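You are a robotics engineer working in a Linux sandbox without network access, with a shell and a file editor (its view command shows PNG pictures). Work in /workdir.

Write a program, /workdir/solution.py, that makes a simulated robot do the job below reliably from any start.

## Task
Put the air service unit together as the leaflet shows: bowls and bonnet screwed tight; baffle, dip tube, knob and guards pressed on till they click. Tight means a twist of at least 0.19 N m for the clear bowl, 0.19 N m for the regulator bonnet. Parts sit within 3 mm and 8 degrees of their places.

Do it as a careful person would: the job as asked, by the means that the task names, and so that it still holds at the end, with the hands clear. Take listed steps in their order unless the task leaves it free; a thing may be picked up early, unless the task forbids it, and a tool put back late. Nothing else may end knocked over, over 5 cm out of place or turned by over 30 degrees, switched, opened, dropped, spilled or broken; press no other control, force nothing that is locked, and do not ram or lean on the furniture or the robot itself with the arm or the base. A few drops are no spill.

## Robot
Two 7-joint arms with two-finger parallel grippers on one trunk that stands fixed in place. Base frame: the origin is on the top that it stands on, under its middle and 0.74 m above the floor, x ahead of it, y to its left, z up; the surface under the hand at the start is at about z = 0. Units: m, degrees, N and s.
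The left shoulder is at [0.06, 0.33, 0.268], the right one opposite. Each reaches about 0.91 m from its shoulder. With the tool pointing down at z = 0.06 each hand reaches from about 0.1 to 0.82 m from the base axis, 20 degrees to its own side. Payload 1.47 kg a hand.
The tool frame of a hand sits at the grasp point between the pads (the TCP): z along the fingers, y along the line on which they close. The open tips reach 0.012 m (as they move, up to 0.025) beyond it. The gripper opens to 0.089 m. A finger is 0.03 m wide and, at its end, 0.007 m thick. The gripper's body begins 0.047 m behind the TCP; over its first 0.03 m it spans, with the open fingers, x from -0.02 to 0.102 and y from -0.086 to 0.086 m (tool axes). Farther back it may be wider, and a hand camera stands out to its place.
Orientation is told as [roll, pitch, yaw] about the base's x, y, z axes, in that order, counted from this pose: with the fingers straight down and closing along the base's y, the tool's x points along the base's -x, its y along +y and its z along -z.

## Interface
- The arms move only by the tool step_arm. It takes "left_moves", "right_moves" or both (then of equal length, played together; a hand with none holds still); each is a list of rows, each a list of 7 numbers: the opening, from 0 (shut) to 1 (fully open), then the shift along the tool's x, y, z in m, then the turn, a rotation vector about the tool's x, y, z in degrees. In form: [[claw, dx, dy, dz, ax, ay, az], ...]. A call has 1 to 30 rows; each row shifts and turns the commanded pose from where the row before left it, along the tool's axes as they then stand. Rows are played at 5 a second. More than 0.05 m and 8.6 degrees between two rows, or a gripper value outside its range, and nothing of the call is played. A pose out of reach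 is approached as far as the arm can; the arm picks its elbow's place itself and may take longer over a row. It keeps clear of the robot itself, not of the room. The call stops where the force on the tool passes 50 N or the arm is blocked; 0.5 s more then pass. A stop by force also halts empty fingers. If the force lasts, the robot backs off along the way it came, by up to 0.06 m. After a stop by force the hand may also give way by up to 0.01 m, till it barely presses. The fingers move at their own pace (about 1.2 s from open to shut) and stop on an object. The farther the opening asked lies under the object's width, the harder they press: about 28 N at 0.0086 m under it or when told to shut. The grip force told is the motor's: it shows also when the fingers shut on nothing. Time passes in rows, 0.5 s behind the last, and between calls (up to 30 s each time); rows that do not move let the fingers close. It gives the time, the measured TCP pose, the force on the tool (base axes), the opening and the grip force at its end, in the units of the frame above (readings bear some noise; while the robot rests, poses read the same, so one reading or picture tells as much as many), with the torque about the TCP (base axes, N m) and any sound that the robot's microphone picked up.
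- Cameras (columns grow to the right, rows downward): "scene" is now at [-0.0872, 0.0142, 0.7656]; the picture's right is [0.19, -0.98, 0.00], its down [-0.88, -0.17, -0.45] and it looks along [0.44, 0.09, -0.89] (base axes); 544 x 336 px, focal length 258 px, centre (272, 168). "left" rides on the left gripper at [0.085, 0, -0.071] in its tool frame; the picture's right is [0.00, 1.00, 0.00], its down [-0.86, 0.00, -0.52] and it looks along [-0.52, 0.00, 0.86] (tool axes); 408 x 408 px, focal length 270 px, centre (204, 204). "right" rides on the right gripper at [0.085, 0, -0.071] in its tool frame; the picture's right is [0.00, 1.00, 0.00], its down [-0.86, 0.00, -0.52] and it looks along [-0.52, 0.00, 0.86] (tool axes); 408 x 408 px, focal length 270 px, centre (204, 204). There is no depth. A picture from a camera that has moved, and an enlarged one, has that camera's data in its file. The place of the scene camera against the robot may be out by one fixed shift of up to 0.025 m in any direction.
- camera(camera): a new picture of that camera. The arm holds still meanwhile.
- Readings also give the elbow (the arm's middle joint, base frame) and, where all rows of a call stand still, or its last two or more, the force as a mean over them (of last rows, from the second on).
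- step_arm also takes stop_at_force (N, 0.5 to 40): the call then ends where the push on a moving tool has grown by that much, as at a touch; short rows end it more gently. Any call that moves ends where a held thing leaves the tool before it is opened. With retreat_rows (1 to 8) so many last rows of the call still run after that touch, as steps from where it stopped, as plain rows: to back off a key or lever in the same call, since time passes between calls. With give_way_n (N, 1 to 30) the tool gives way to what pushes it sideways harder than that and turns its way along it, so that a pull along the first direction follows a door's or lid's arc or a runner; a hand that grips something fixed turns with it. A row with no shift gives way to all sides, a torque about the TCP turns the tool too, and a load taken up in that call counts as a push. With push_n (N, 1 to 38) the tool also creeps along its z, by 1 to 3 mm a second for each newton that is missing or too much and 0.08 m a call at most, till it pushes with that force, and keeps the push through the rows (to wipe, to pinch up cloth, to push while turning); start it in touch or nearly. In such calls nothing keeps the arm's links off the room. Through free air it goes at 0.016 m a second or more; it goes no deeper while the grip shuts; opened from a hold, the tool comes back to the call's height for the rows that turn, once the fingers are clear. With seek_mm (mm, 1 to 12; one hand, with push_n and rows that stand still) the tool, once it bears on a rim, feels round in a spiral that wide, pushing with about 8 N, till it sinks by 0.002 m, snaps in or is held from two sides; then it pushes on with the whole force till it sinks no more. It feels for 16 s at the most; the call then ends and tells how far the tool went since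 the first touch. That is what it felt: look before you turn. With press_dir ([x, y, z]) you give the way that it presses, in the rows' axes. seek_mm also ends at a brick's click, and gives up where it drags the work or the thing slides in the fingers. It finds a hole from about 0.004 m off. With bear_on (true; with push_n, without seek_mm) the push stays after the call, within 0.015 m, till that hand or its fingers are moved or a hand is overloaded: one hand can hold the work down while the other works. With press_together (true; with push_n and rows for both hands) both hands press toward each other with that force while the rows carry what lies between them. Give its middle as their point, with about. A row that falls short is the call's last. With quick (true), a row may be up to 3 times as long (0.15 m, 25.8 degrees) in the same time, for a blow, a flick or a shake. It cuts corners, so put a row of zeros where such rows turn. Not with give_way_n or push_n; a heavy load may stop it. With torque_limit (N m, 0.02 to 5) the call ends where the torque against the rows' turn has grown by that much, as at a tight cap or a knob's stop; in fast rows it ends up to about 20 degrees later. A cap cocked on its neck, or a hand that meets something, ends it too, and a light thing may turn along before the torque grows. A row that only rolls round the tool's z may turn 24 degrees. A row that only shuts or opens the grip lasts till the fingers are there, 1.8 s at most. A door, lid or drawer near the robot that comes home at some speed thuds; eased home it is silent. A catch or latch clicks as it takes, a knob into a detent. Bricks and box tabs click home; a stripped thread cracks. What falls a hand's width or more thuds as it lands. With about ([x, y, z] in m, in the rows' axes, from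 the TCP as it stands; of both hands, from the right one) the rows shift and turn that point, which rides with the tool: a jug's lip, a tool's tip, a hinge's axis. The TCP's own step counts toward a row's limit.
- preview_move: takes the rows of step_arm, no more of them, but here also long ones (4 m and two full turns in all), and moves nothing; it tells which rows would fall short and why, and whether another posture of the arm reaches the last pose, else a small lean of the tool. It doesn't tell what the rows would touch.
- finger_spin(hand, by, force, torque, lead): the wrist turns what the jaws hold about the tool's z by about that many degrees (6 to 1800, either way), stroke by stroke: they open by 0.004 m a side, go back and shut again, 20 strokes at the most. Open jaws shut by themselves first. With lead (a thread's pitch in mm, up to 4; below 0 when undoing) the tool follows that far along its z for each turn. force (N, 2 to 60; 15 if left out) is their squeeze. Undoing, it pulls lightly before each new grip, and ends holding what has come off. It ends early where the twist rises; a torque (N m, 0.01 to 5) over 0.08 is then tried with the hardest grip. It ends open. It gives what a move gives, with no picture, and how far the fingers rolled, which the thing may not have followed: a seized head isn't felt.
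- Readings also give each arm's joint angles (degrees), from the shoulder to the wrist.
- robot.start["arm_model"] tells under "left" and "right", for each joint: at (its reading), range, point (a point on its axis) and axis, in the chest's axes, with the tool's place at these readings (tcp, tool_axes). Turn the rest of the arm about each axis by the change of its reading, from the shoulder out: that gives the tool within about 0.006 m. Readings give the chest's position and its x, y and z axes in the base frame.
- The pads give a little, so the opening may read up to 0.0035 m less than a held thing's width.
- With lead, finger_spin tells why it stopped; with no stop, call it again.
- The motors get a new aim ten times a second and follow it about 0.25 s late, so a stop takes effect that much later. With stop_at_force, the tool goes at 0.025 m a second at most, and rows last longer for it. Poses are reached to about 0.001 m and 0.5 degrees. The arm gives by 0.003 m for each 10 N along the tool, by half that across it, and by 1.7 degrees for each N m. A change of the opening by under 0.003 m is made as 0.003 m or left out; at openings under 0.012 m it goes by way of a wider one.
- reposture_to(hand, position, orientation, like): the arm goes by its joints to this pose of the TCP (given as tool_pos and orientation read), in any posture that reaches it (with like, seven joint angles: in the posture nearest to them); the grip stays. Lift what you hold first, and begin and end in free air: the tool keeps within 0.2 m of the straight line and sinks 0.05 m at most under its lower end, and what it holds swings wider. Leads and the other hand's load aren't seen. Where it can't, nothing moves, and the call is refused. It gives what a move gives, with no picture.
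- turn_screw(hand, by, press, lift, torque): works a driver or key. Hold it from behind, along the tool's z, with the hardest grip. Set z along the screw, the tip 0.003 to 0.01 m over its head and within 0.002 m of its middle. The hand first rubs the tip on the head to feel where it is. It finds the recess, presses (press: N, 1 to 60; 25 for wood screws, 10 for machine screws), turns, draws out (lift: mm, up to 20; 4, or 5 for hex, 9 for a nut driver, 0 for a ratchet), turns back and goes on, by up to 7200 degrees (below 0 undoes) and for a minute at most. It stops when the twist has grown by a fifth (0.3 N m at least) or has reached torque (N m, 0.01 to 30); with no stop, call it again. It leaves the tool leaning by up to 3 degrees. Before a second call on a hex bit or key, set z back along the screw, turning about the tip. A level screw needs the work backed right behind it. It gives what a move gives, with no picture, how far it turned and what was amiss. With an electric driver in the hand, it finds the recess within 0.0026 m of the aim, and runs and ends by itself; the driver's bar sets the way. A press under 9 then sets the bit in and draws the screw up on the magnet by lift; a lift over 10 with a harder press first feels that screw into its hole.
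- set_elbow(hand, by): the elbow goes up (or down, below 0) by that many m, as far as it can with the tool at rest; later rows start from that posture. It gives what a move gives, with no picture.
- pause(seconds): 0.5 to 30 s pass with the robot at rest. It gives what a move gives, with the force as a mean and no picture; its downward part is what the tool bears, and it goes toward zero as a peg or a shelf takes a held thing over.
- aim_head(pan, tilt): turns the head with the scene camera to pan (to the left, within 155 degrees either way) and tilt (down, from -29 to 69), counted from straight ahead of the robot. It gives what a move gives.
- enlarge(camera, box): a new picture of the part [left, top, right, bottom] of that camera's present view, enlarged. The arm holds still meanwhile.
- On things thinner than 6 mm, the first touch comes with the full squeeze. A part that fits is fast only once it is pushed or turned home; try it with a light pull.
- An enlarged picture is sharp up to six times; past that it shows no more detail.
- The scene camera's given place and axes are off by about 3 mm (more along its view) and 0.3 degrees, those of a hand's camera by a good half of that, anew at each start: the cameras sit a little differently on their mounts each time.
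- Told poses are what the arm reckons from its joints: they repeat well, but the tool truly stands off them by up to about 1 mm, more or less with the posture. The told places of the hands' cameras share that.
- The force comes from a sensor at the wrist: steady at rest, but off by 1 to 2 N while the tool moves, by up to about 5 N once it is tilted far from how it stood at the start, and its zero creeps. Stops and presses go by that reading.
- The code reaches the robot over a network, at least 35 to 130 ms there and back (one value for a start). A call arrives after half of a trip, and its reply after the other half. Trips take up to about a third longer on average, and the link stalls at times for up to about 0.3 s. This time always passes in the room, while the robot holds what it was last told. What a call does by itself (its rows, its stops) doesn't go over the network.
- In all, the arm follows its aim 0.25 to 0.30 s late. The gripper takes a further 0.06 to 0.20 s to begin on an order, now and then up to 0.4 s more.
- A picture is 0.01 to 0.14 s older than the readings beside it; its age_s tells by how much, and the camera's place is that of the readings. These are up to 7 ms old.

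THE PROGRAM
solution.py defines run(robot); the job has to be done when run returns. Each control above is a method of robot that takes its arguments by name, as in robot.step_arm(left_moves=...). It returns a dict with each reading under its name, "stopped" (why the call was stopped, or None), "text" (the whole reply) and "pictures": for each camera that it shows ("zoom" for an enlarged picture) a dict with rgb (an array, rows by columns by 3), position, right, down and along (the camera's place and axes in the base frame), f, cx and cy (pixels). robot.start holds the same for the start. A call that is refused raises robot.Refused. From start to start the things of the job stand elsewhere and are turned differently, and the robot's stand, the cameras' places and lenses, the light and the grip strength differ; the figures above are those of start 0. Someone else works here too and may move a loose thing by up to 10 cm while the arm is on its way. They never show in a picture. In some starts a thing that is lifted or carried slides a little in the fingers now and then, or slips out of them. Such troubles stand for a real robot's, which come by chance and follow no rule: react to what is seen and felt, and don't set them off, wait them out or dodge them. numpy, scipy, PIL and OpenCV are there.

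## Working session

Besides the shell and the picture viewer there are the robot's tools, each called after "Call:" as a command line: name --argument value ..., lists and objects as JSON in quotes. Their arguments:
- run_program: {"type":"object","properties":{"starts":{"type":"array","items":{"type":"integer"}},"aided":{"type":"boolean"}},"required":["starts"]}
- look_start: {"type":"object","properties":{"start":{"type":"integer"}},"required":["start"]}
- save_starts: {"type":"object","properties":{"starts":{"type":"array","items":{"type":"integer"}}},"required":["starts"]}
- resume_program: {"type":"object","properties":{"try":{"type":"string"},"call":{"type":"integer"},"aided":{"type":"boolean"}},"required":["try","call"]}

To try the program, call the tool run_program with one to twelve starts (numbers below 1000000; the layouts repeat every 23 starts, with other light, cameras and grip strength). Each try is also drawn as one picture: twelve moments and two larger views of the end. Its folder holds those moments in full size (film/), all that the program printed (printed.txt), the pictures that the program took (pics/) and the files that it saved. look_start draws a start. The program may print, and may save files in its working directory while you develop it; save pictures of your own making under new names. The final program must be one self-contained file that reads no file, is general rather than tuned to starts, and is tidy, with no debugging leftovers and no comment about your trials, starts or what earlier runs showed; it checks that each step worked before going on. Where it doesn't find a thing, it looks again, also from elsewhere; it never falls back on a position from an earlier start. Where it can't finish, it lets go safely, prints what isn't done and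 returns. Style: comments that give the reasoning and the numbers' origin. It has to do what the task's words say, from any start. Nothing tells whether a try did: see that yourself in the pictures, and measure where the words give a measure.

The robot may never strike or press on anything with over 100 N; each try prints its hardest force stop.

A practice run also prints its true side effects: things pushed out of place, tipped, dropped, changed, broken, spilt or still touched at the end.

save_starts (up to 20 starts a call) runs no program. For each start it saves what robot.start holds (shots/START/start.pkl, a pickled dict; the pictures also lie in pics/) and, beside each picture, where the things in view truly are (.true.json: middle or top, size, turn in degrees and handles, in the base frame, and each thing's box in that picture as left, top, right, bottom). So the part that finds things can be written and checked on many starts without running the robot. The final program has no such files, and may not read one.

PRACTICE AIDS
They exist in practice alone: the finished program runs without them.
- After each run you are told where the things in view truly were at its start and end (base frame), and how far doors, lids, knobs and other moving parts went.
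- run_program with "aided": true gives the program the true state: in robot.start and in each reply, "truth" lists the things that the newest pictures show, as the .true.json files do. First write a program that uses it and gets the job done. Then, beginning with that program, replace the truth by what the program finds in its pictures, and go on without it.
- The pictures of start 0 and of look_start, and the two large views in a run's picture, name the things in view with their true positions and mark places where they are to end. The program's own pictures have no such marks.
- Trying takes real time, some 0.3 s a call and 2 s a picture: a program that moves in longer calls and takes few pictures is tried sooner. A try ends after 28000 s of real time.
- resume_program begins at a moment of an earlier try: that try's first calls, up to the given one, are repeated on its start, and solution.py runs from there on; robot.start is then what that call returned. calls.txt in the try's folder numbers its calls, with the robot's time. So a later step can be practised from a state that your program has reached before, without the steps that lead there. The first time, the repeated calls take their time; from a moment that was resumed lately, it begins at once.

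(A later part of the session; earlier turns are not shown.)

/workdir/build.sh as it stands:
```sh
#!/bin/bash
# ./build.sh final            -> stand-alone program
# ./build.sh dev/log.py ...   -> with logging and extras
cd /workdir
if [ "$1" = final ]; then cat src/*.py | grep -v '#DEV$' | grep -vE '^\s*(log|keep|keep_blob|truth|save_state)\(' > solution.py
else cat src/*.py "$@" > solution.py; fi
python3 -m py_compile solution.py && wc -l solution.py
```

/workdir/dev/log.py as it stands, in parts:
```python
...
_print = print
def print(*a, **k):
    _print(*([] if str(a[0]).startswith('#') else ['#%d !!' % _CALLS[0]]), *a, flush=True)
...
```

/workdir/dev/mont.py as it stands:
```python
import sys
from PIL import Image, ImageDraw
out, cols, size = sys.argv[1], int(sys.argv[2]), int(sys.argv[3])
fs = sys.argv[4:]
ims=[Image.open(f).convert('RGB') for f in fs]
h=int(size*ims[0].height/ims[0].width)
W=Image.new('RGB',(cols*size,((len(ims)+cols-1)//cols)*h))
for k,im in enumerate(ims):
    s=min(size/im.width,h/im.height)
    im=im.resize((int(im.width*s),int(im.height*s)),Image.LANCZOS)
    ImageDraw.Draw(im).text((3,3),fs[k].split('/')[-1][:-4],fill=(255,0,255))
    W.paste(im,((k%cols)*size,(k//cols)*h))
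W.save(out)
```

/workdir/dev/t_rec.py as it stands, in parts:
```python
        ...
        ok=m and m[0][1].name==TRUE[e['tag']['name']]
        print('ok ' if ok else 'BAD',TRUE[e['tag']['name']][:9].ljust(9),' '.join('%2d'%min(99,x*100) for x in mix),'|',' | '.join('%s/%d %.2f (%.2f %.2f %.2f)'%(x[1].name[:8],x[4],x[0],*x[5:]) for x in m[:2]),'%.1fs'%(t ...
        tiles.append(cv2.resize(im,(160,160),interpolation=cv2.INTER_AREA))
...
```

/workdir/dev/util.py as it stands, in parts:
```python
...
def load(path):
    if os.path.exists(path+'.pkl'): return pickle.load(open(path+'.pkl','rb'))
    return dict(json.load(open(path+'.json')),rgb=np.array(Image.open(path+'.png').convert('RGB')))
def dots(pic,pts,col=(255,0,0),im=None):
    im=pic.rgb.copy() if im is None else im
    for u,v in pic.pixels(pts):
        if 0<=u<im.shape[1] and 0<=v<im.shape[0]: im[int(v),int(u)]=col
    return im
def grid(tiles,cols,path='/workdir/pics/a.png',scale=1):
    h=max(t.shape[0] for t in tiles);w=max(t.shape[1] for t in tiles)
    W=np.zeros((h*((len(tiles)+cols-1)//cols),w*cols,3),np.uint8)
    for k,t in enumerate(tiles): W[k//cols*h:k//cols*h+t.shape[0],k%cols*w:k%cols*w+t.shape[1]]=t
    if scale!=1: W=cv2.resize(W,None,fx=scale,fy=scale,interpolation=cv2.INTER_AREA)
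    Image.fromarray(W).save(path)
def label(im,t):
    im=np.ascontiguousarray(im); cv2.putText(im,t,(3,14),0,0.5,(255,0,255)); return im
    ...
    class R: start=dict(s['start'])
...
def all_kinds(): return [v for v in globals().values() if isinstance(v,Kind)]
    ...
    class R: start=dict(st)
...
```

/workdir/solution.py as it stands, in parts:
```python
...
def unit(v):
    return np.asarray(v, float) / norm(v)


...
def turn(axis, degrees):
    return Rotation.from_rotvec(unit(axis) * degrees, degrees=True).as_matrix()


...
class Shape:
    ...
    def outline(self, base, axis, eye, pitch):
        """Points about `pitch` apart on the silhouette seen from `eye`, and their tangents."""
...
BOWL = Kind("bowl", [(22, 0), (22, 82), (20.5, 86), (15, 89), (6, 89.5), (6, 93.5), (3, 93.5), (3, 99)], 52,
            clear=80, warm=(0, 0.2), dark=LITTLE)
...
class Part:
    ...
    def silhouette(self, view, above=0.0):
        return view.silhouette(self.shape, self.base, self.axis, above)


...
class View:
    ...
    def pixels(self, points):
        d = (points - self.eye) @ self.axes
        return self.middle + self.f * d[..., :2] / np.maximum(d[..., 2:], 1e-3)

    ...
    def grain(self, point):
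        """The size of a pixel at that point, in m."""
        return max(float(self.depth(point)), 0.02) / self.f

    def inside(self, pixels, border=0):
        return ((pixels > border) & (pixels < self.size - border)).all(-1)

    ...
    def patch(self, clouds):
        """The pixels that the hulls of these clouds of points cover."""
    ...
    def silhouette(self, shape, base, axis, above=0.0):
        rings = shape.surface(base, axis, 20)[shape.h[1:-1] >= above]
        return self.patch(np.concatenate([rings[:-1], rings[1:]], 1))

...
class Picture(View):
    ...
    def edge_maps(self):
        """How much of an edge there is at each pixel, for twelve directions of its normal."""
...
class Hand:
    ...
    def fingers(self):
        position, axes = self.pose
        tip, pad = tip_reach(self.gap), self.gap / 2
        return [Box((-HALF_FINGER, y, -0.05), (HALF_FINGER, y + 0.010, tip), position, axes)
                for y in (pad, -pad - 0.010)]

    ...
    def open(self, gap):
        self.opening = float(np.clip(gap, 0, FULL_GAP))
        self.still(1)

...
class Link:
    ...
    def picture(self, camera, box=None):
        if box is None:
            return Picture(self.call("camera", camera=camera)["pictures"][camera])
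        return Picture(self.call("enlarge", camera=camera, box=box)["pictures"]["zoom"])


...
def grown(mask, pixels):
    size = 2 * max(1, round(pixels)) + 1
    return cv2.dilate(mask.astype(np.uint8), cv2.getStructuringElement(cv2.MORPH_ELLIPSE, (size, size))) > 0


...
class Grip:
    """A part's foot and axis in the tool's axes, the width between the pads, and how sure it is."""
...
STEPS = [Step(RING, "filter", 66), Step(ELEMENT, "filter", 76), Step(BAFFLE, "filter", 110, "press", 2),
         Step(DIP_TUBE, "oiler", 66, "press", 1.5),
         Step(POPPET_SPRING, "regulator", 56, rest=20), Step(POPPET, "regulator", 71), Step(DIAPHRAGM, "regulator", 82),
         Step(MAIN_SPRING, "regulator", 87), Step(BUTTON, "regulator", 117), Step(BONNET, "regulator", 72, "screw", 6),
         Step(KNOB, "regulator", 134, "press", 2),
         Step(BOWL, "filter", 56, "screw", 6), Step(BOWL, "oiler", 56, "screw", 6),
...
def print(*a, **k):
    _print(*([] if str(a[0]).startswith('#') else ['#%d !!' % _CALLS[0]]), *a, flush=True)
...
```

View /workdir/pics/a.png

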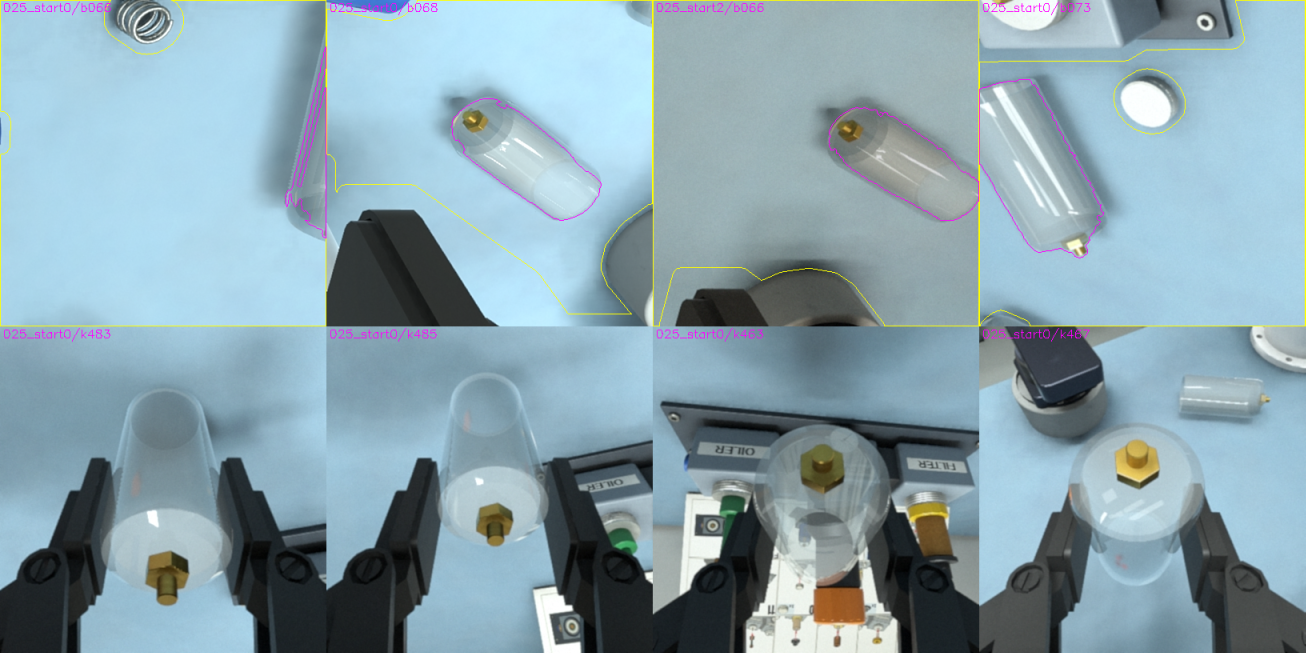

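```bash
cd /workdir && grep -c '!!' runs/025_start3/printed.txt; grep '!!' runs/025_start3/printed.txt; cat > /tmp/g.py <<'EOF'
exec(open('/workdir/solution.py').read()); exec(open('/workdir/dev/util.py').read())
tiles=[]
for r in ('025_start3','025_start0'):
  for f in sorted(glob.glob('/workdir/runs/%s/s[0-9]*.pkl'%r)):
    d=pickle.load(open(f,'rb')); pic=Picture(d['told']); st=STEPS[d['step']]
    if d['step'] in (0,4,5,6,7):
        pts,_=st.kind.shape.outline(d['seat'],Z,pic.eye,4*pic.grain(d['seat']))
        tiles.append(label(dots(pic,pts,(255,0,255)),st.kind.name))
grid(tiles,5,scale=0.7)
EOF
python3 /tmp/g.py
```

```text
2
#117 !! filter element: the filter element is not where it was
#584 !! guard: the left arm finds no clear way
```

View /workdir/pics/a.png

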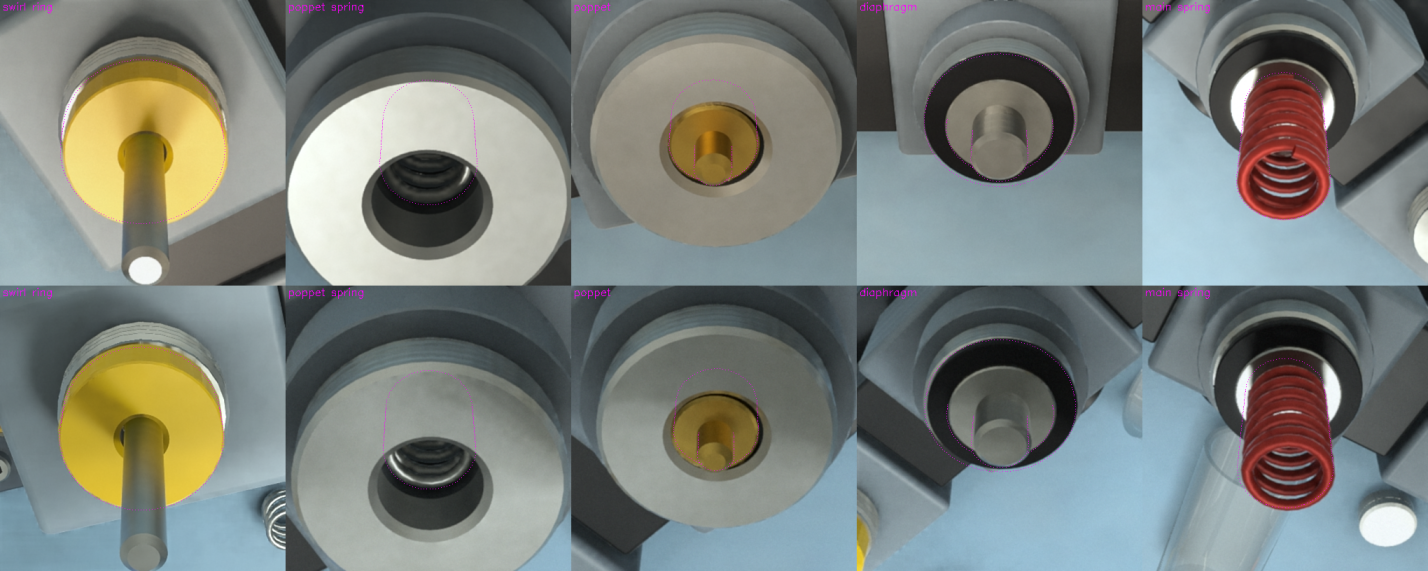

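```bash
cd /workdir && cat > /tmp/slide.py <<'EOF'
def search_slide(picture, shape, base, axis, closing, hidden):
    """Try the shape all over the plane between the pads: the best pose, its merit, and the merit of staying."""
    middle = base + axis * shape.height / 2
    sight = unit(middle - picture.eye)
    across = unit(np.cross(closing, sight))
    maps = np.array(picture.edge_maps())
    maps[:, hidden] = 0.3
    step = 2 * picture.grain(middle)
    deeper, aside = np.meshgrid(np.arange(-0.004, 0.0281, 0.002), np.arange(-0.022, 0.022, step), indexing="ij")
    moves = deeper[..., None] * sight + aside[..., None] * across
    best = []
    for degrees in (0, -5, 5, -10, 10, -16, 16):
        turned = turn(closing, degrees) @ axis
        points, tangents = shape.outline(middle - turned * shape.height / 2, turned, picture.eye, 4 * picture.grain(middle))
        normals = picture.normals(points, tangents)[1]
        slots = np.round(np.arctan2(normals[:, 1], normals[:, 0]) * 12 / np.pi).astype(int) % 12
        at = picture.pixels(points + moves[:, :, None])
        u, v = np.clip(at, 0, picture.size - 1).astype(int).transpose(3, 0, 1, 2)
        merit = np.where(picture.inside(at), maps[slots, v, u], 0.3).mean(-1)
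        k = np.unravel_index(merit.argmax(), merit.shape)
        best.append((merit[k], moves[k], degrees))
        if degrees == 0:
            stay = merit[(np.abs(deeper) < 0.0021) & (np.abs(aside) < 0.001)].max()
    return (*max(best, key=lambda b: b[0]), stay)
EOF
cat > /tmp/g.py <<'EOF'
exec(open('/workdir/solution.py').read()); exec(open('/workdir/dev/util.py').read()); exec(open('/tmp/slide.py').read())
K={k.name:k for k in all_kinds()}
class H(Hand):
    def __init__(s,gap): s._g=gap; s.part=None
    gap=property(lambda s:s._g); pose=property(lambda s:(np.zeros(3),np.eye(3)))
import collections; R=collections.defaultdict(list); t0=time.time(); n=0
for f in sorted(glob.glob('/workdir/runs/025_start[023]/k*.pkl')):
    d=pickle.load(open(f,'rb')); pic=Picture(d['told']); g=Grip(**d['grip']); k=K[d['kind']]; h=H(d['gap'])
    if 'tilt 1' in d['true'] and k is BOWL and 'tilt 1/' not in d['true'] or 'TRUE [1' in d['true'] and 'TRUE [1.' not in d['true'] or 'TRUE [-14' in d['true']: continue
    hid=pic.patch([b.points() for b in h.fingers()])&False
    m,mv,deg,stay=search_slide(pic,k.shape,g.base,g.axis,Y,hid); n+=1
    R[k.name].append(m-stay)
    if m-stay>0.04: print(f[-16:-4],k.name,'%.2f %.2f'%(m,stay),(mv*1000).round(1),deg,d['true'])
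for k,v in R.items(): print(k,len(v),np.round([np.median(v),max(v)],3))
print((time.time()-t0)/n)
EOF
python3 /tmp/g.py
```

```text
#0 !! _start0/k204 dip tube 0.71 0.62 [-10.5  -0.1  28.6] 16 TRUE [-0.8, 0.1, 1.7] tilt 1/0
#0 !! _start0/k266 poppet 0.47 0.35 [-20.9   0.2  18.9] -16 TRUE [-0.5, 0.4, 0.0] tilt 0/0
#0 !! _start0/k268 poppet 0.44 0.35 [-20.9   0.2  18.9] -16 TRUE [-0.8, 0.5, 0.2] tilt 0/0
#0 !! _start0/k271 poppet 0.51 0.34 [ 9.5  0.1 21.6] -16 TRUE [0.5, 0.3, 0.6] tilt 0/0
#0 !! _start0/k288 diaphragm 0.33 0.28 [-20.4   0.2  19.2] 16 TRUE [0.7, 0.7, -0.5] tilt 0/0
#0 !! _start0/k290 diaphragm 0.33 0.27 [-21.4   0.2  18.3] -16 TRUE [1.2, 0.0, -0.8] tilt 0/0
#0 !! _start0/k293 diaphragm 0.34 0.27 [-21.5   0.2  18.2] -16 TRUE [0.8, 0.3, -0.5] tilt 0/0
#0 !! _start0/k310 main spring 0.77 0.68 [-4.7  0.   3.8] 0 TRUE [-1.2, 0.3, 0.0] tilt 0/0
#0 !! _start0/k312 main spring 0.83 0.70 [-5.   0.   3.6] 0 TRUE [-1.5, 0.7, 0.2] tilt 0/0
#0 !! _start0/k315 main spring 0.84 0.70 [-4.8  0.   3.7] 0 TRUE [-1.7, 0.2, -0.3] tilt 0/0
#0 !! _start0/k332 spring button 0.48 0.43 [-16.7   0.  -12.8] -5 TRUE [0.4, 0.5, -0.5] tilt 0/0
#0 !! _start0/k402 knob 0.41 0.29 [-9.3 -0.1 10.5] -5 TRUE?
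#0 !! _start0/k463 bowl 0.73 0.66 [-1.   0.   1.8] -5 TRUE [1.4, -0.9, -0.2] tilt 93/90
#0 !! _start0/k467 bowl 0.67 0.54 [-10.6   0.2  17.6] -10 TRUE [1.8, 0.3, 0.5] tilt 3/0
#0 !! _start0/k485 bowl 0.64 0.39 [-4.8  0.2 22.3] 0 TRUE [-0.5, -1.8, 19.6] tilt 2/0
#0 !! _start0/k489 bowl 0.69 0.39 [-6.1  0.2 23.8] 0 TRUE [-1.1, -1.4, 19.5] tilt 2/0
#0 !! _start0/k498 bowl 0.77 0.46 [-1.5  0.1 19.8] 0 TRUE [-1.0, -0.9, 18.4] tilt 0/0
#0 !! _start0/k507 bowl 0.76 0.45 [ 0.2  0.1 18.7] 0 TRUE [-1.1, -0.3, 19.4] tilt 1/0
#0 !! _start2/k135 filter element 0.38 0.22 [-18.8   0.   -9.1] 0 TRUE [-0.3, -0.5, 0.0] tilt 0/0
#0 !! _start2/k187 dip tube 0.74 0.69 [-10.4   0.1  28.3] 16 TRUE [0.1, 0.0, -1.0] tilt 1/0
#0 !! _start2/k229 poppet spring 0.81 0.66 [-5.9 -0.1  5.4] 0 TRUE [-1.9, -0.2, -0.5] tilt 0/0
#0 !! _start2/k231 poppet spring 0.85 0.75 [-5.9 -0.1  5.4] 5 TRUE [-1.2, 0.7, 0.0] tilt 0/0
#0 !! _start2/k234 poppet spring 0.81 0.68 [-5.9 -0.   5.4] 5 TRUE [-1.2, 1.3, 0.5] tilt 0/0
#0 !! _start2/k250 poppet 0.53 0.41 [-20.2   0.1  19.5] -16 TRUE [0.0, -0.5, 0.0] tilt 1/0
#0 !! _start2/k252 poppet 0.48 0.38 [-20.4   0.2  19.4] -16 TRUE [0.4, 0.1, 0.1] tilt 0/0
#0 !! _start2/k254 poppet 0.55 0.40 [12.8  0.  18.7] -16 TRUE [0.7, -0.5, -0.7] tilt 0/0
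#0 !! _start2/k271 diaphragm 0.38 0.30 [-20.7  -0.2  19. ] 16 TRUE [-0.7, -0.7, -0.5] tilt 0/0
#0 !! _start2/k273 diaphragm 0.34 0.29 [-20.7  -0.2  19. ] 16 TRUE [-0.8, -0.6, -0.4] tilt 0/0
#0 !! _start2/k276 diaphragm 0.34 0.30 [-20.7  -0.2  19. ] 16 TRUE [-0.5, -1.1, -0.5] tilt 0/0
#0 !! _start2/k342 bonnet 0.65 0.60 [-6.  -0.   5.3] -5 TRUE [0.3, -0.7, -0.6] tilt 1/0
#0 !! _start2/k423 bowl 0.69 0.63 [-2.6 -0.   6.2] 5 TRUE [0.5, 0.4, 0.0] tilt 90/90
#0 !! _start2/k426 bowl 0.62 0.57 [-2.4 -0.   6.4] 5 TRUE [-1.2, 1.2, 0.6] tilt 0/0
#0 !! _start3/k246 poppet spring 0.84 0.67 [-5.6 -0.   5.7] -10 TRUE [-0.6, 0.7, -0.5] tilt 0/0
#0 !! _start3/k248 poppet spring 0.84 0.65 [-5.6 -0.   5.7] -10 TRUE [0.1, -0.1, 0.0] tilt 0/0
#0 !! _start3/k250 poppet spring 0.82 0.66 [-5.6 -0.   5.7] -10 TRUE [0.4, 0.9, -0.6] tilt 0/0
#0 !! _start3/k266 poppet 0.41 0.32 [-20.1   0.1  19.7] -16 TRUE [0.1, 0.3, 0.0] tilt 0/0
#0 !! _start3/k268 poppet 0.44 0.34 [-20.3   0.1  19.5] -16 TRUE [0.0, 0.5, -0.7] tilt 0/0
#0 !! _start3/k270 poppet 0.42 0.35 [-20.2   0.1  19.6] -16 TRUE [-0.2, 0.1, 0.0] tilt 0/0
#0 !! _start3/k290 diaphragm 0.36 0.26 [ 2.   0.1 30.9] 16 TRUE [-0.4, 0.7, 0.4] tilt 0/0
#0 !! _start3/k312 main spring 0.82 0.78 [-5.2 -0.   3.3] 5 TRUE [0.8, 0.1, -0.7] tilt 0/0
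#0 !! _start3/k371 bonnet 0.58 0.54 [-4.1 -0.   4.4] -5 TRUE [1.7, -0.2, -0.7] tilt 100/99
#0 !! _start3/k441 bowl 0.65 0.60 [-3.  -0.   5.7] 5 TRUE [0.0, -0.5, -0.1] tilt 90/90
#0 !! _start3/k443 bowl 0.68 0.62 [-6.9 -0.   7.4] 10 TRUE [1.2, 0.3, -0.6] tilt 0/0
#0 !! _start3/k551 guard 0.81 0.77 [0.5 0.  3.3] 5 TRUE [0.6, -0.1, -0.2] tilt 180/0
#0 !! swirl ring 15 [0.    0.015]
#0 !! filter element 15 [0.    0.158]
#0 !! baffle 9 [0.   0.01]
#0 !! dip tube 18 [0.    0.093]
#0 !! poppet spring 9 [0.129 0.189]
#0 !! poppet 9 [0.104 0.17 ]
#0 !! diaphragm 9 [0.055 0.104]
#0 !! main spring 9 [0.039 0.138]
#0 !! spring button 9 [0.005 0.049]
#0 !! bonnet 21 [0.011 0.042]
#0 !! knob 11 [0.007 0.112]
#0 !! bowl 31 [0.   0.31]
#0 !! guard 12 [0.    0.041]
#0 !! 0.2285614444711114
```

```bash
cd /workdir && sed -i 's/^def print(\*a, \*\*k):/def print(*a, **k):\n    if not _LINK[0] or not _CALLS[0]: return _print(*a, **k)/' dev/log.py && ./build.sh dev/log.py && cd runs && python3 ../dev/mont.py ../pics/a.png 6 250 025_start0/k266.jpg 025_start0/k268.jpg 025_start0/k271.jpg 025_start0/k288.jpg 025_start0/k290.jpg 025_start0/k293.jpg 025_start2/k229.jpg 025_start2/k231.jpg 025_start2/k234.jpg 025_start2/k131.jpg 025_start2/k133.jpg 025_start2/k135.jpg 025_start0/k327.jpg 025_start0/k329.jpg 025_start0/k332.jpg 025_start0/k461.jpg 025_start0/k463.jpg 025_start0/k467.jpg 2>&1 | tail -1; ls 025_start2/k1[23]*.jpg 025_start0/k3[23]*.jpg
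```

```text
1912 solution.py
FileNotFoundError: [Errno 2] No such file or directory: '025_start2/k131.jpg'
025_start0/k332.jpg
025_start0/k334.jpg
025_start0/k337.jpg
025_start2/k135.jpg
025_start2/k137.jpg
```

```bash
cd /workdir/runs && python3 ../dev/mont.py ../pics/a.png 6 250 025_start0/k{266,268,271,288,290,293}.jpg 025_start2/k{229,231,234,135,137}.jpg $(ls 025_start2/k14*.jpg | head -1) 025_start0/k{332,334,337,461,463,467}.jpg
```

```text
(no output)
```

View /workdir/pics/a.png

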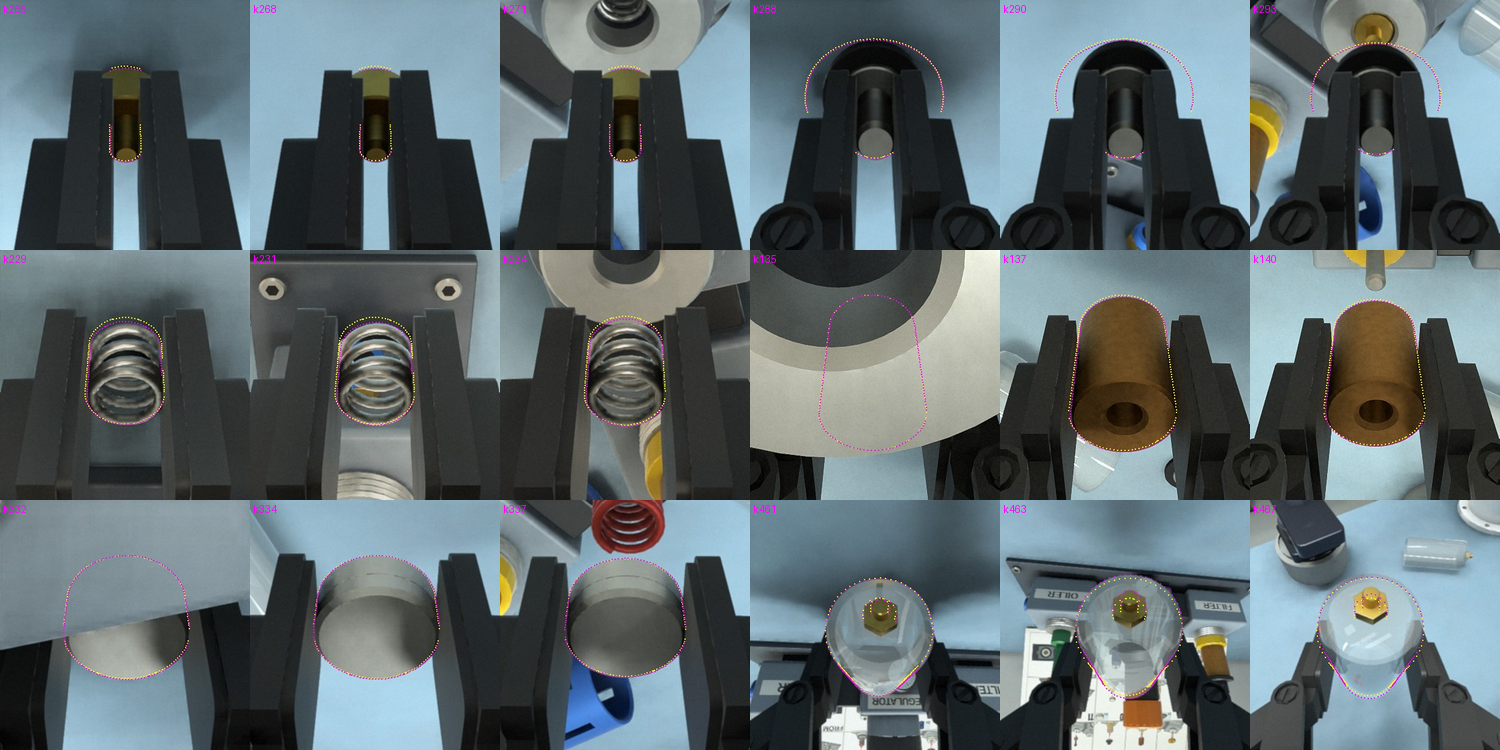

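```bash
cd /workdir && cat > /tmp/slide.py <<'EOF'
def marks_of(picture, mask, count=150):
    gx, gy = (cv2.Sobel(picture.smooth, cv2.CV_32F, *d, scale=1 / 8) for d in ((1, 0), (0, 1)))
    xx, xy, yy = (gx * gx).sum(2), (gx * gy).sum(2), (gy * gy).sum(2)
    slots = np.round(np.arctan2(2 * xy, xx - yy) * 6 / np.pi).astype(int) % 12
    crest = (yy >= np.roll(yy, 1, 0)) & (yy > np.roll(yy, -1, 0))
    v, u = np.nonzero(mask & crest & (np.abs(slots - 6) <= 3) & (yy > 9))
    return slots[v, u], v, u
def kept(picture, marks, shifts_):
    maps = np.array(picture.edge_maps()); slots, v, u = marks
    return np.array([maps[slots, np.clip(v + s, 0, maps.shape[1] - 1), u].mean() for s in shifts_])
EOF
cat > /tmp/g.py <<'EOF'
exec(open('/workdir/solution.py').read()); exec(open('/workdir/dev/util.py').read()); exec(open('/tmp/slide.py').read())
K={k.name:k for k in all_kinds()}
class H(Hand):
    def __init__(s,gap): s._g=gap; s.part=None
    gap=property(lambda s:s._g); pose=property(lambda s:(np.zeros(3),np.eye(3)))
import collections; R=collections.defaultdict(list); ref=None; tiles=[]
for f in sorted(glob.glob('/workdir/runs/02[35]_start[0123]/k*.pkl')):
    d=pickle.load(open(f,'rb')); g=Grip(**d['grip']); k=K[d['kind']]; h=H(d['gap']); t=d['told']
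    if ref is None or not np.array_equal(ref[0].base,g.base):
        pic=Picture(t); mask=grown(pic.silhouette(k.shape,g.base,g.axis,0.0894 if k is BOWL else 0),3)
        mask&=~grown(pic.patch([b.points() for b in h.fingers()]),0) | False if 0 else ~pic.patch([b.points()[np.abs(b.points()[:,1])>0] for b in h.fingers()])|(np.abs(np.arange(408)-pic.middle[0])<0.8*g.gap/2/pic.grain(g.base+g.axis*k.shape.height))
        m=marks_of(pic,mask); ref=(g,t,m,kept(pic,m,[0])[0],pic); continue
    s=ref[1]['f']/t['f']; M=np.array([[s,0,ref[1]['cx']-s*t['cx']],[0,s,ref[1]['cy']-s*t['cy']]])
    pic=Picture(dict(ref[1],rgb=cv2.warpAffine(t['rgb'],M,(408,408),borderMode=cv2.BORDER_REPLICATE)))
    gr=pic.grain(g.base+g.axis*k.shape.height/2); sh=np.arange(-int(0.008/gr),int(0.008/gr)+1)
    c=kept(pic,ref[2],sh)/ref[3]; near=np.abs(sh)*gr<=0.0005+gr/2
    stay=c[near].max(); far=c[np.abs(sh)*gr>0.0015].max()
    R[k.name].append((stay,far,len(ref[2][0])))
    if stay<0.75 or far>stay-0.05: print(f[-20:-4],k.name,len(ref[2][0]),'stay %.2f far %.2f best %.1f'%(stay,far,sh[c.argmax()]*gr*1000),d['true'])
for k,v in R.items(): v=np.array(v); print(k,len(v),'stay',np.round(np.percentile(v[:,0],[10,50]),2),'far',np.round(np.percentile(v[:,1],[50,90]),2),'n',v[:,2].min())
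EOF
python3 /tmp/g.py
```

```text
/023_start1/k539 guard 2072 stay 0.27 far 0.28 best 1.8 TRUE?
/025_start0/k334 spring button 1005 stay 0.66 far 0.42 best 0.0 TRUE [0.5, 0.3, 0.2] tilt 0/0
/025_start0/k337 spring button 1005 stay 0.49 far 0.41 best 0.1 TRUE [0.1, 0.3, -0.1] tilt 1/0
/025_start0/k402 knob 1474 stay 0.19 far 0.22 best 7.9 TRUE?
/025_start0/k438 knob 1574 stay 0.67 far 0.51 best 0.0 TRUE [1.0, 0.1, 0.2] tilt 0/0
/025_start0/k463 bowl 217 stay 0.46 far 0.86 best -4.8 TRUE [1.4, -0.9, -0.2] tilt 93/90
/025_start0/k467 bowl 217 stay 0.49 far 0.95 best -6.8 TRUE [1.8, 0.3, 0.5] tilt 3/0
/025_start0/k485 bowl 257 stay 0.20 far 0.26 best -6.7 TRUE [-0.5, -1.8, 19.6] tilt 2/0
/025_start0/k489 bowl 257 stay 0.22 far 0.26 best -2.7 TRUE [-1.1, -1.4, 19.5] tilt 2/0
/025_start0/k498 bowl 257 stay 0.23 far 0.27 best -2.4 TRUE [-1.0, -0.9, 18.4] tilt 0/0
/025_start0/k507 bowl 257 stay 0.24 far 0.26 best -1.3 TRUE [-1.1, -0.3, 19.4] tilt 1/0
/025_start0/k545 bowl 4 stay 0.61 far 0.90 best 6.9 TRUE [13.4, -0.3, 3.7] tilt 90/90
/025_start0/k547 bowl 4 stay 0.50 far 0.67 best -7.9 TRUE [12.6, -0.3, 2.6] tilt 92/90
/025_start0/k563 bowl 40 stay 0.74 far 0.94 best 5.2 TRUE [-12.8, 0.2, 7.0] tilt 90/90
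/025_start0/k566 bowl 40 stay 0.76 far 0.96 best 6.9 TRUE [-13.0, 0.3, 8.1] tilt 180/0
/025_start0/k584 bowl 21 stay 0.29 far 0.59 best -6.7 TRUE [13.3, 0.0, 0.3] tilt 179/0
/025_start0/k586 bowl 21 stay 0.30 far 0.48 best -6.0 TRUE [13.7, 0.3, -0.4] tilt 179/0
/025_start0/k594 bowl 21 stay 0.32 far 0.41 best 5.6 TRUE [13.1, -0.3, -0.8] tilt 178/0
/025_start0/k602 bowl 21 stay 0.38 far 0.45 best -1.8 TRUE [13.4, 0.3, -1.8] tilt 179/0
/025_start0/k610 bowl 21 stay 0.35 far 0.48 best -7.7 TRUE [13.7, 0.8, -3.8] tilt 179/0
/025_start0/k618 bowl 21 stay 0.29 far 0.44 best -6.3 TRUE [14.2, 0.6, -4.5] tilt 179/0
/025_start0/k626 bowl 21 stay 0.35 far 0.37 best -1.1 TRUE [13.7, 0.7, -5.2] tilt 179/0
/025_start0/k634 bowl 21 stay 0.32 far 0.39 best -7.7 TRUE [14.3, 0.3, -5.2] tilt 180/0
/025_start2/k137 filter element 629 stay 0.37 far 0.42 best 4.0 TRUE [-0.8, -0.1, 0.0] tilt 0/0
/025_start2/k140 filter element 629 stay 0.34 far 0.38 best 3.2 TRUE [-0.5, -0.8, -0.4] tilt 0/0
/025_start2/k320 spring button 2370 stay 0.68 far 0.52 best 0.0 TRUE [0.8, 0.1, -0.2] tilt 0/0
/025_start2/k467 bowl 15 stay 0.79 far 0.97 best 7.8 TRUE [14.2, -0.8, -3.5] tilt 90/90
/025_start2/k469 bowl 15 stay 0.32 far 0.41 best -4.8 TRUE [14.8, 0.1, -3.8] tilt 90/90
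/025_start2/k486 bowl 42 stay 0.56 far 0.63 best 5.5 TRUE [-14.2, 0.1, 8.7] tilt 90/90
/025_start2/k489 bowl 42 stay 0.69 far 0.81 best 6.2 TRUE [-14.5, -0.7, 7.7] tilt 180/0
/025_start2/k507 bowl 2 stay 1.15 far 1.76 best -7.7 TRUE [4.0, -1.2, 0.5] tilt 180/0
/025_start2/k510 bowl 2 stay 0.59 far 2.24 best -6.0 TRUE [3.9, -0.7, 0.0] tilt 180/0
/025_start2/k518 bowl 2 stay 0.79 far 1.79 best -6.0 TRUE [3.4, -1.5, -0.7] tilt 167/0
/025_start2/k526 bowl 2 stay 0.71 far 1.80 best -6.7 TRUE [3.3, -0.5, -0.2] tilt 167/0
/025_start2/k534 bowl 2 stay 0.57 far 1.65 best -7.0 TRUE [3.5, -1.3, -0.9] tilt 167/0
/025_start2/k542 bowl 2 stay 0.59 far 1.80 best -6.3 TRUE [3.1, -0.5, -0.7] tilt 161/0
/025_start2/k551 bowl 2 stay 0.60 far 1.70 best -6.7 TRUE [3.3, -0.9, -1.4] tilt 160/0
/025_start2/k560 bowl 2 stay 0.70 far 1.70 best -6.3 TRUE [3.1, -0.7, -1.2] tilt 158/0
/025_start2/k569 bowl 2 stay 0.55 far 1.86 best -6.7 TRUE [3.1, -1.1, -1.3] tilt 157/0
/025_start2/k578 bowl 2 stay 0.68 far 1.83 best -7.0 TRUE [1.9, -0.6, -1.6] tilt 156/0
/025_start2/k587 bowl 2 stay 0.27 far 1.79 best -6.7 TRUE [2.8, -1.0, -1.9] tilt 156/0
/025_start3/k443 bowl 56 stay 0.85 far 0.87 best -4.5 TRUE [1.2, 0.3, -0.6] tilt 0/0
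bowl 55 stay [0.29 0.71] far [0.67 1.79] n 2.0
guard 15 stay [0.8  0.96] far [0.59 0.72] n 1366.0
swirl ring 10 stay [0.79 0.86] far [0.51 0.57] n 850.0
filter element 10 stay [0.37 0.93] far [0.43 0.56] n 629.0
baffle 6 stay [0.77 0.81] far [0.45 0.47] n 876.0
dip tube 12 stay [0.87 0.95] far [0.47 0.52] n 421.0
poppet spring 6 stay [0.93 0.96] far [0.83 0.87] n 2687.0
poppet 6 stay [0.92 1.03] far [0.48 0.52] n 272.0
diaphragm 6 stay [0.81 0.85] far [0.51 0.52] n 713.0
main spring 6 stay [0.98 1.01] far [0.86 0.89] n 3008.0
spring button 6 stay [0.58 0.73] far [0.43 0.51] n 1005.0
bonnet 14 stay [0.84 0.94] far [0.58 0.65] n 755.0
knob 7 stay [0.48 0.81] far [0.5  0.56] n 1247.0
```

```bash
cd /workdir && awk '{n=substr($1,2)+0} (n>=103 && n<=124) || (n>=572 && n<=592)' runs/025_start3/printed.txt | cut -c1-190 | grep -v "~ step_arm"; grep -h REFUSED runs/025*/printed.txt | cut -c1-200; grep -E "^(58[0-9]|59[0-2]) " runs/025_start3/calls.txt | paste -sd' '
```

```text
#103 lowered swirl ring [0.7737, -0.2918, -0.0611] [0.0, -0.2, 0.7] [0.06, 0.02, -0.01]
#107 sits swirl ring [0.44, 0.13, 1.42] 0.4444 TRUE [0.5755, -0.1958] z[66.0, 76.0] tilt 0
#107 plan filter element right 0.7733 0 None [0.0, 0.0, 37.55] 26.0000 [75.88, 19.51, 0.0, 108.91, -0.0, 51.58, -29.1]
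#113 measure filter element [0.4939, 0.4216, 0.0] 0.0000 0.9895 [192.25, 194.08, 0.0]
#115 measure filter element [3.5, 7.8, 0.0] 0.0000 0.0000 [195.75, 201.88, 0.0]
#117 !! filter element: the filter element is not where it was
#123 identify [0.1147, 0.2341, 0.01] 0.0314 0.9686 filter element [0.1234, 0.2327, 0.0] [0.0, 0.0, 1.0] True
#123 plan filter element left 1.3041 -30 -30 [10.75, 0.0, 30.57] 26.0000 [58.52, -36.59, 0.0, 166.6, -0.76, 79.99, -1.17]
#574 lowered guard [0.6921, 0.293, 0.1398] [0.2, -0.8, 0.4] [-0.01, 0.07, 0.01]
#579 touch [0.3755, -0.6958, 0.75] False
#580 press 14 [0.38, -1.1, -0.05] [-3.0, 1.5, 13.5] [0.0, 0.2, -105.3]
#583 sits guard [0.3714, -0.3456, -0.0008] 0.9573 TRUE [0.5755, -0.1958] z[56.0, 120.0] tilt 180
#583 plan guard left 2.3512 -30 60 [-42.43, 0.0, 36.89] 51.2000 [60.87, -11.84, 0.0, 148.1, -23.87, 66.76, -34.04]
#584 !! guard: the left arm finds no clear way
#584 plan guard left 2.3512 -30 60 [-42.43, 0.0, 36.89] 51.2000 [60.87, -11.84, 0.0, 148.1, -23.87, 66.76, -34.04]
#590 measure guard [0.0584, 0.472, 0.0] 0.2940 0.8728 [278.83, 185.95, 25.6]
#592 measure guard [-0.1749, 0.167, 0.0] 0.0948 0.9768 [278.66, 186.11, 25.6]
#200 REFUSED reposture_to was refused: it found no way there; nothing moved [0.3275, 0.6357, 0.1447] [39.11, 25.98, -61.83] [10.04, -10.27, -40.84, 168.53, 45.29, -33.73, 26.23]
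#339 REFUSED reposture_to was refused: it found no way there; nothing moved [0.332, -0.3394, 0.1455] [-0.0, 69.0, 120.0] [73.63, 46.03, 0.0, 107.03, 18.75, -43.05, -8.98]
#504 REFUSED reposture_to was refused: it found no way there; nothing moved [0.2034, -0.0514, 0.1417] [-0.0, 60.0, -60.0] [26.46, -16.36, 0.0, 163.48, 69.92, 66.98, -143.94]
580 1048.8 s step_arm 581 1049.8 s step_arm 582 1051.2 s step_arm 583 1051.3 s enlarge 584 1053.7 s step_arm 585 1059.1 s step_arm 586 1060.5 s reposture_to 587 1062.0 s reposture_to 588 1065.0 s reposture_to 589 1065.0 s camera 590 1065.2 s enlarge 591 1068.2 s step_arm 592 1068.2 s enlarge
```

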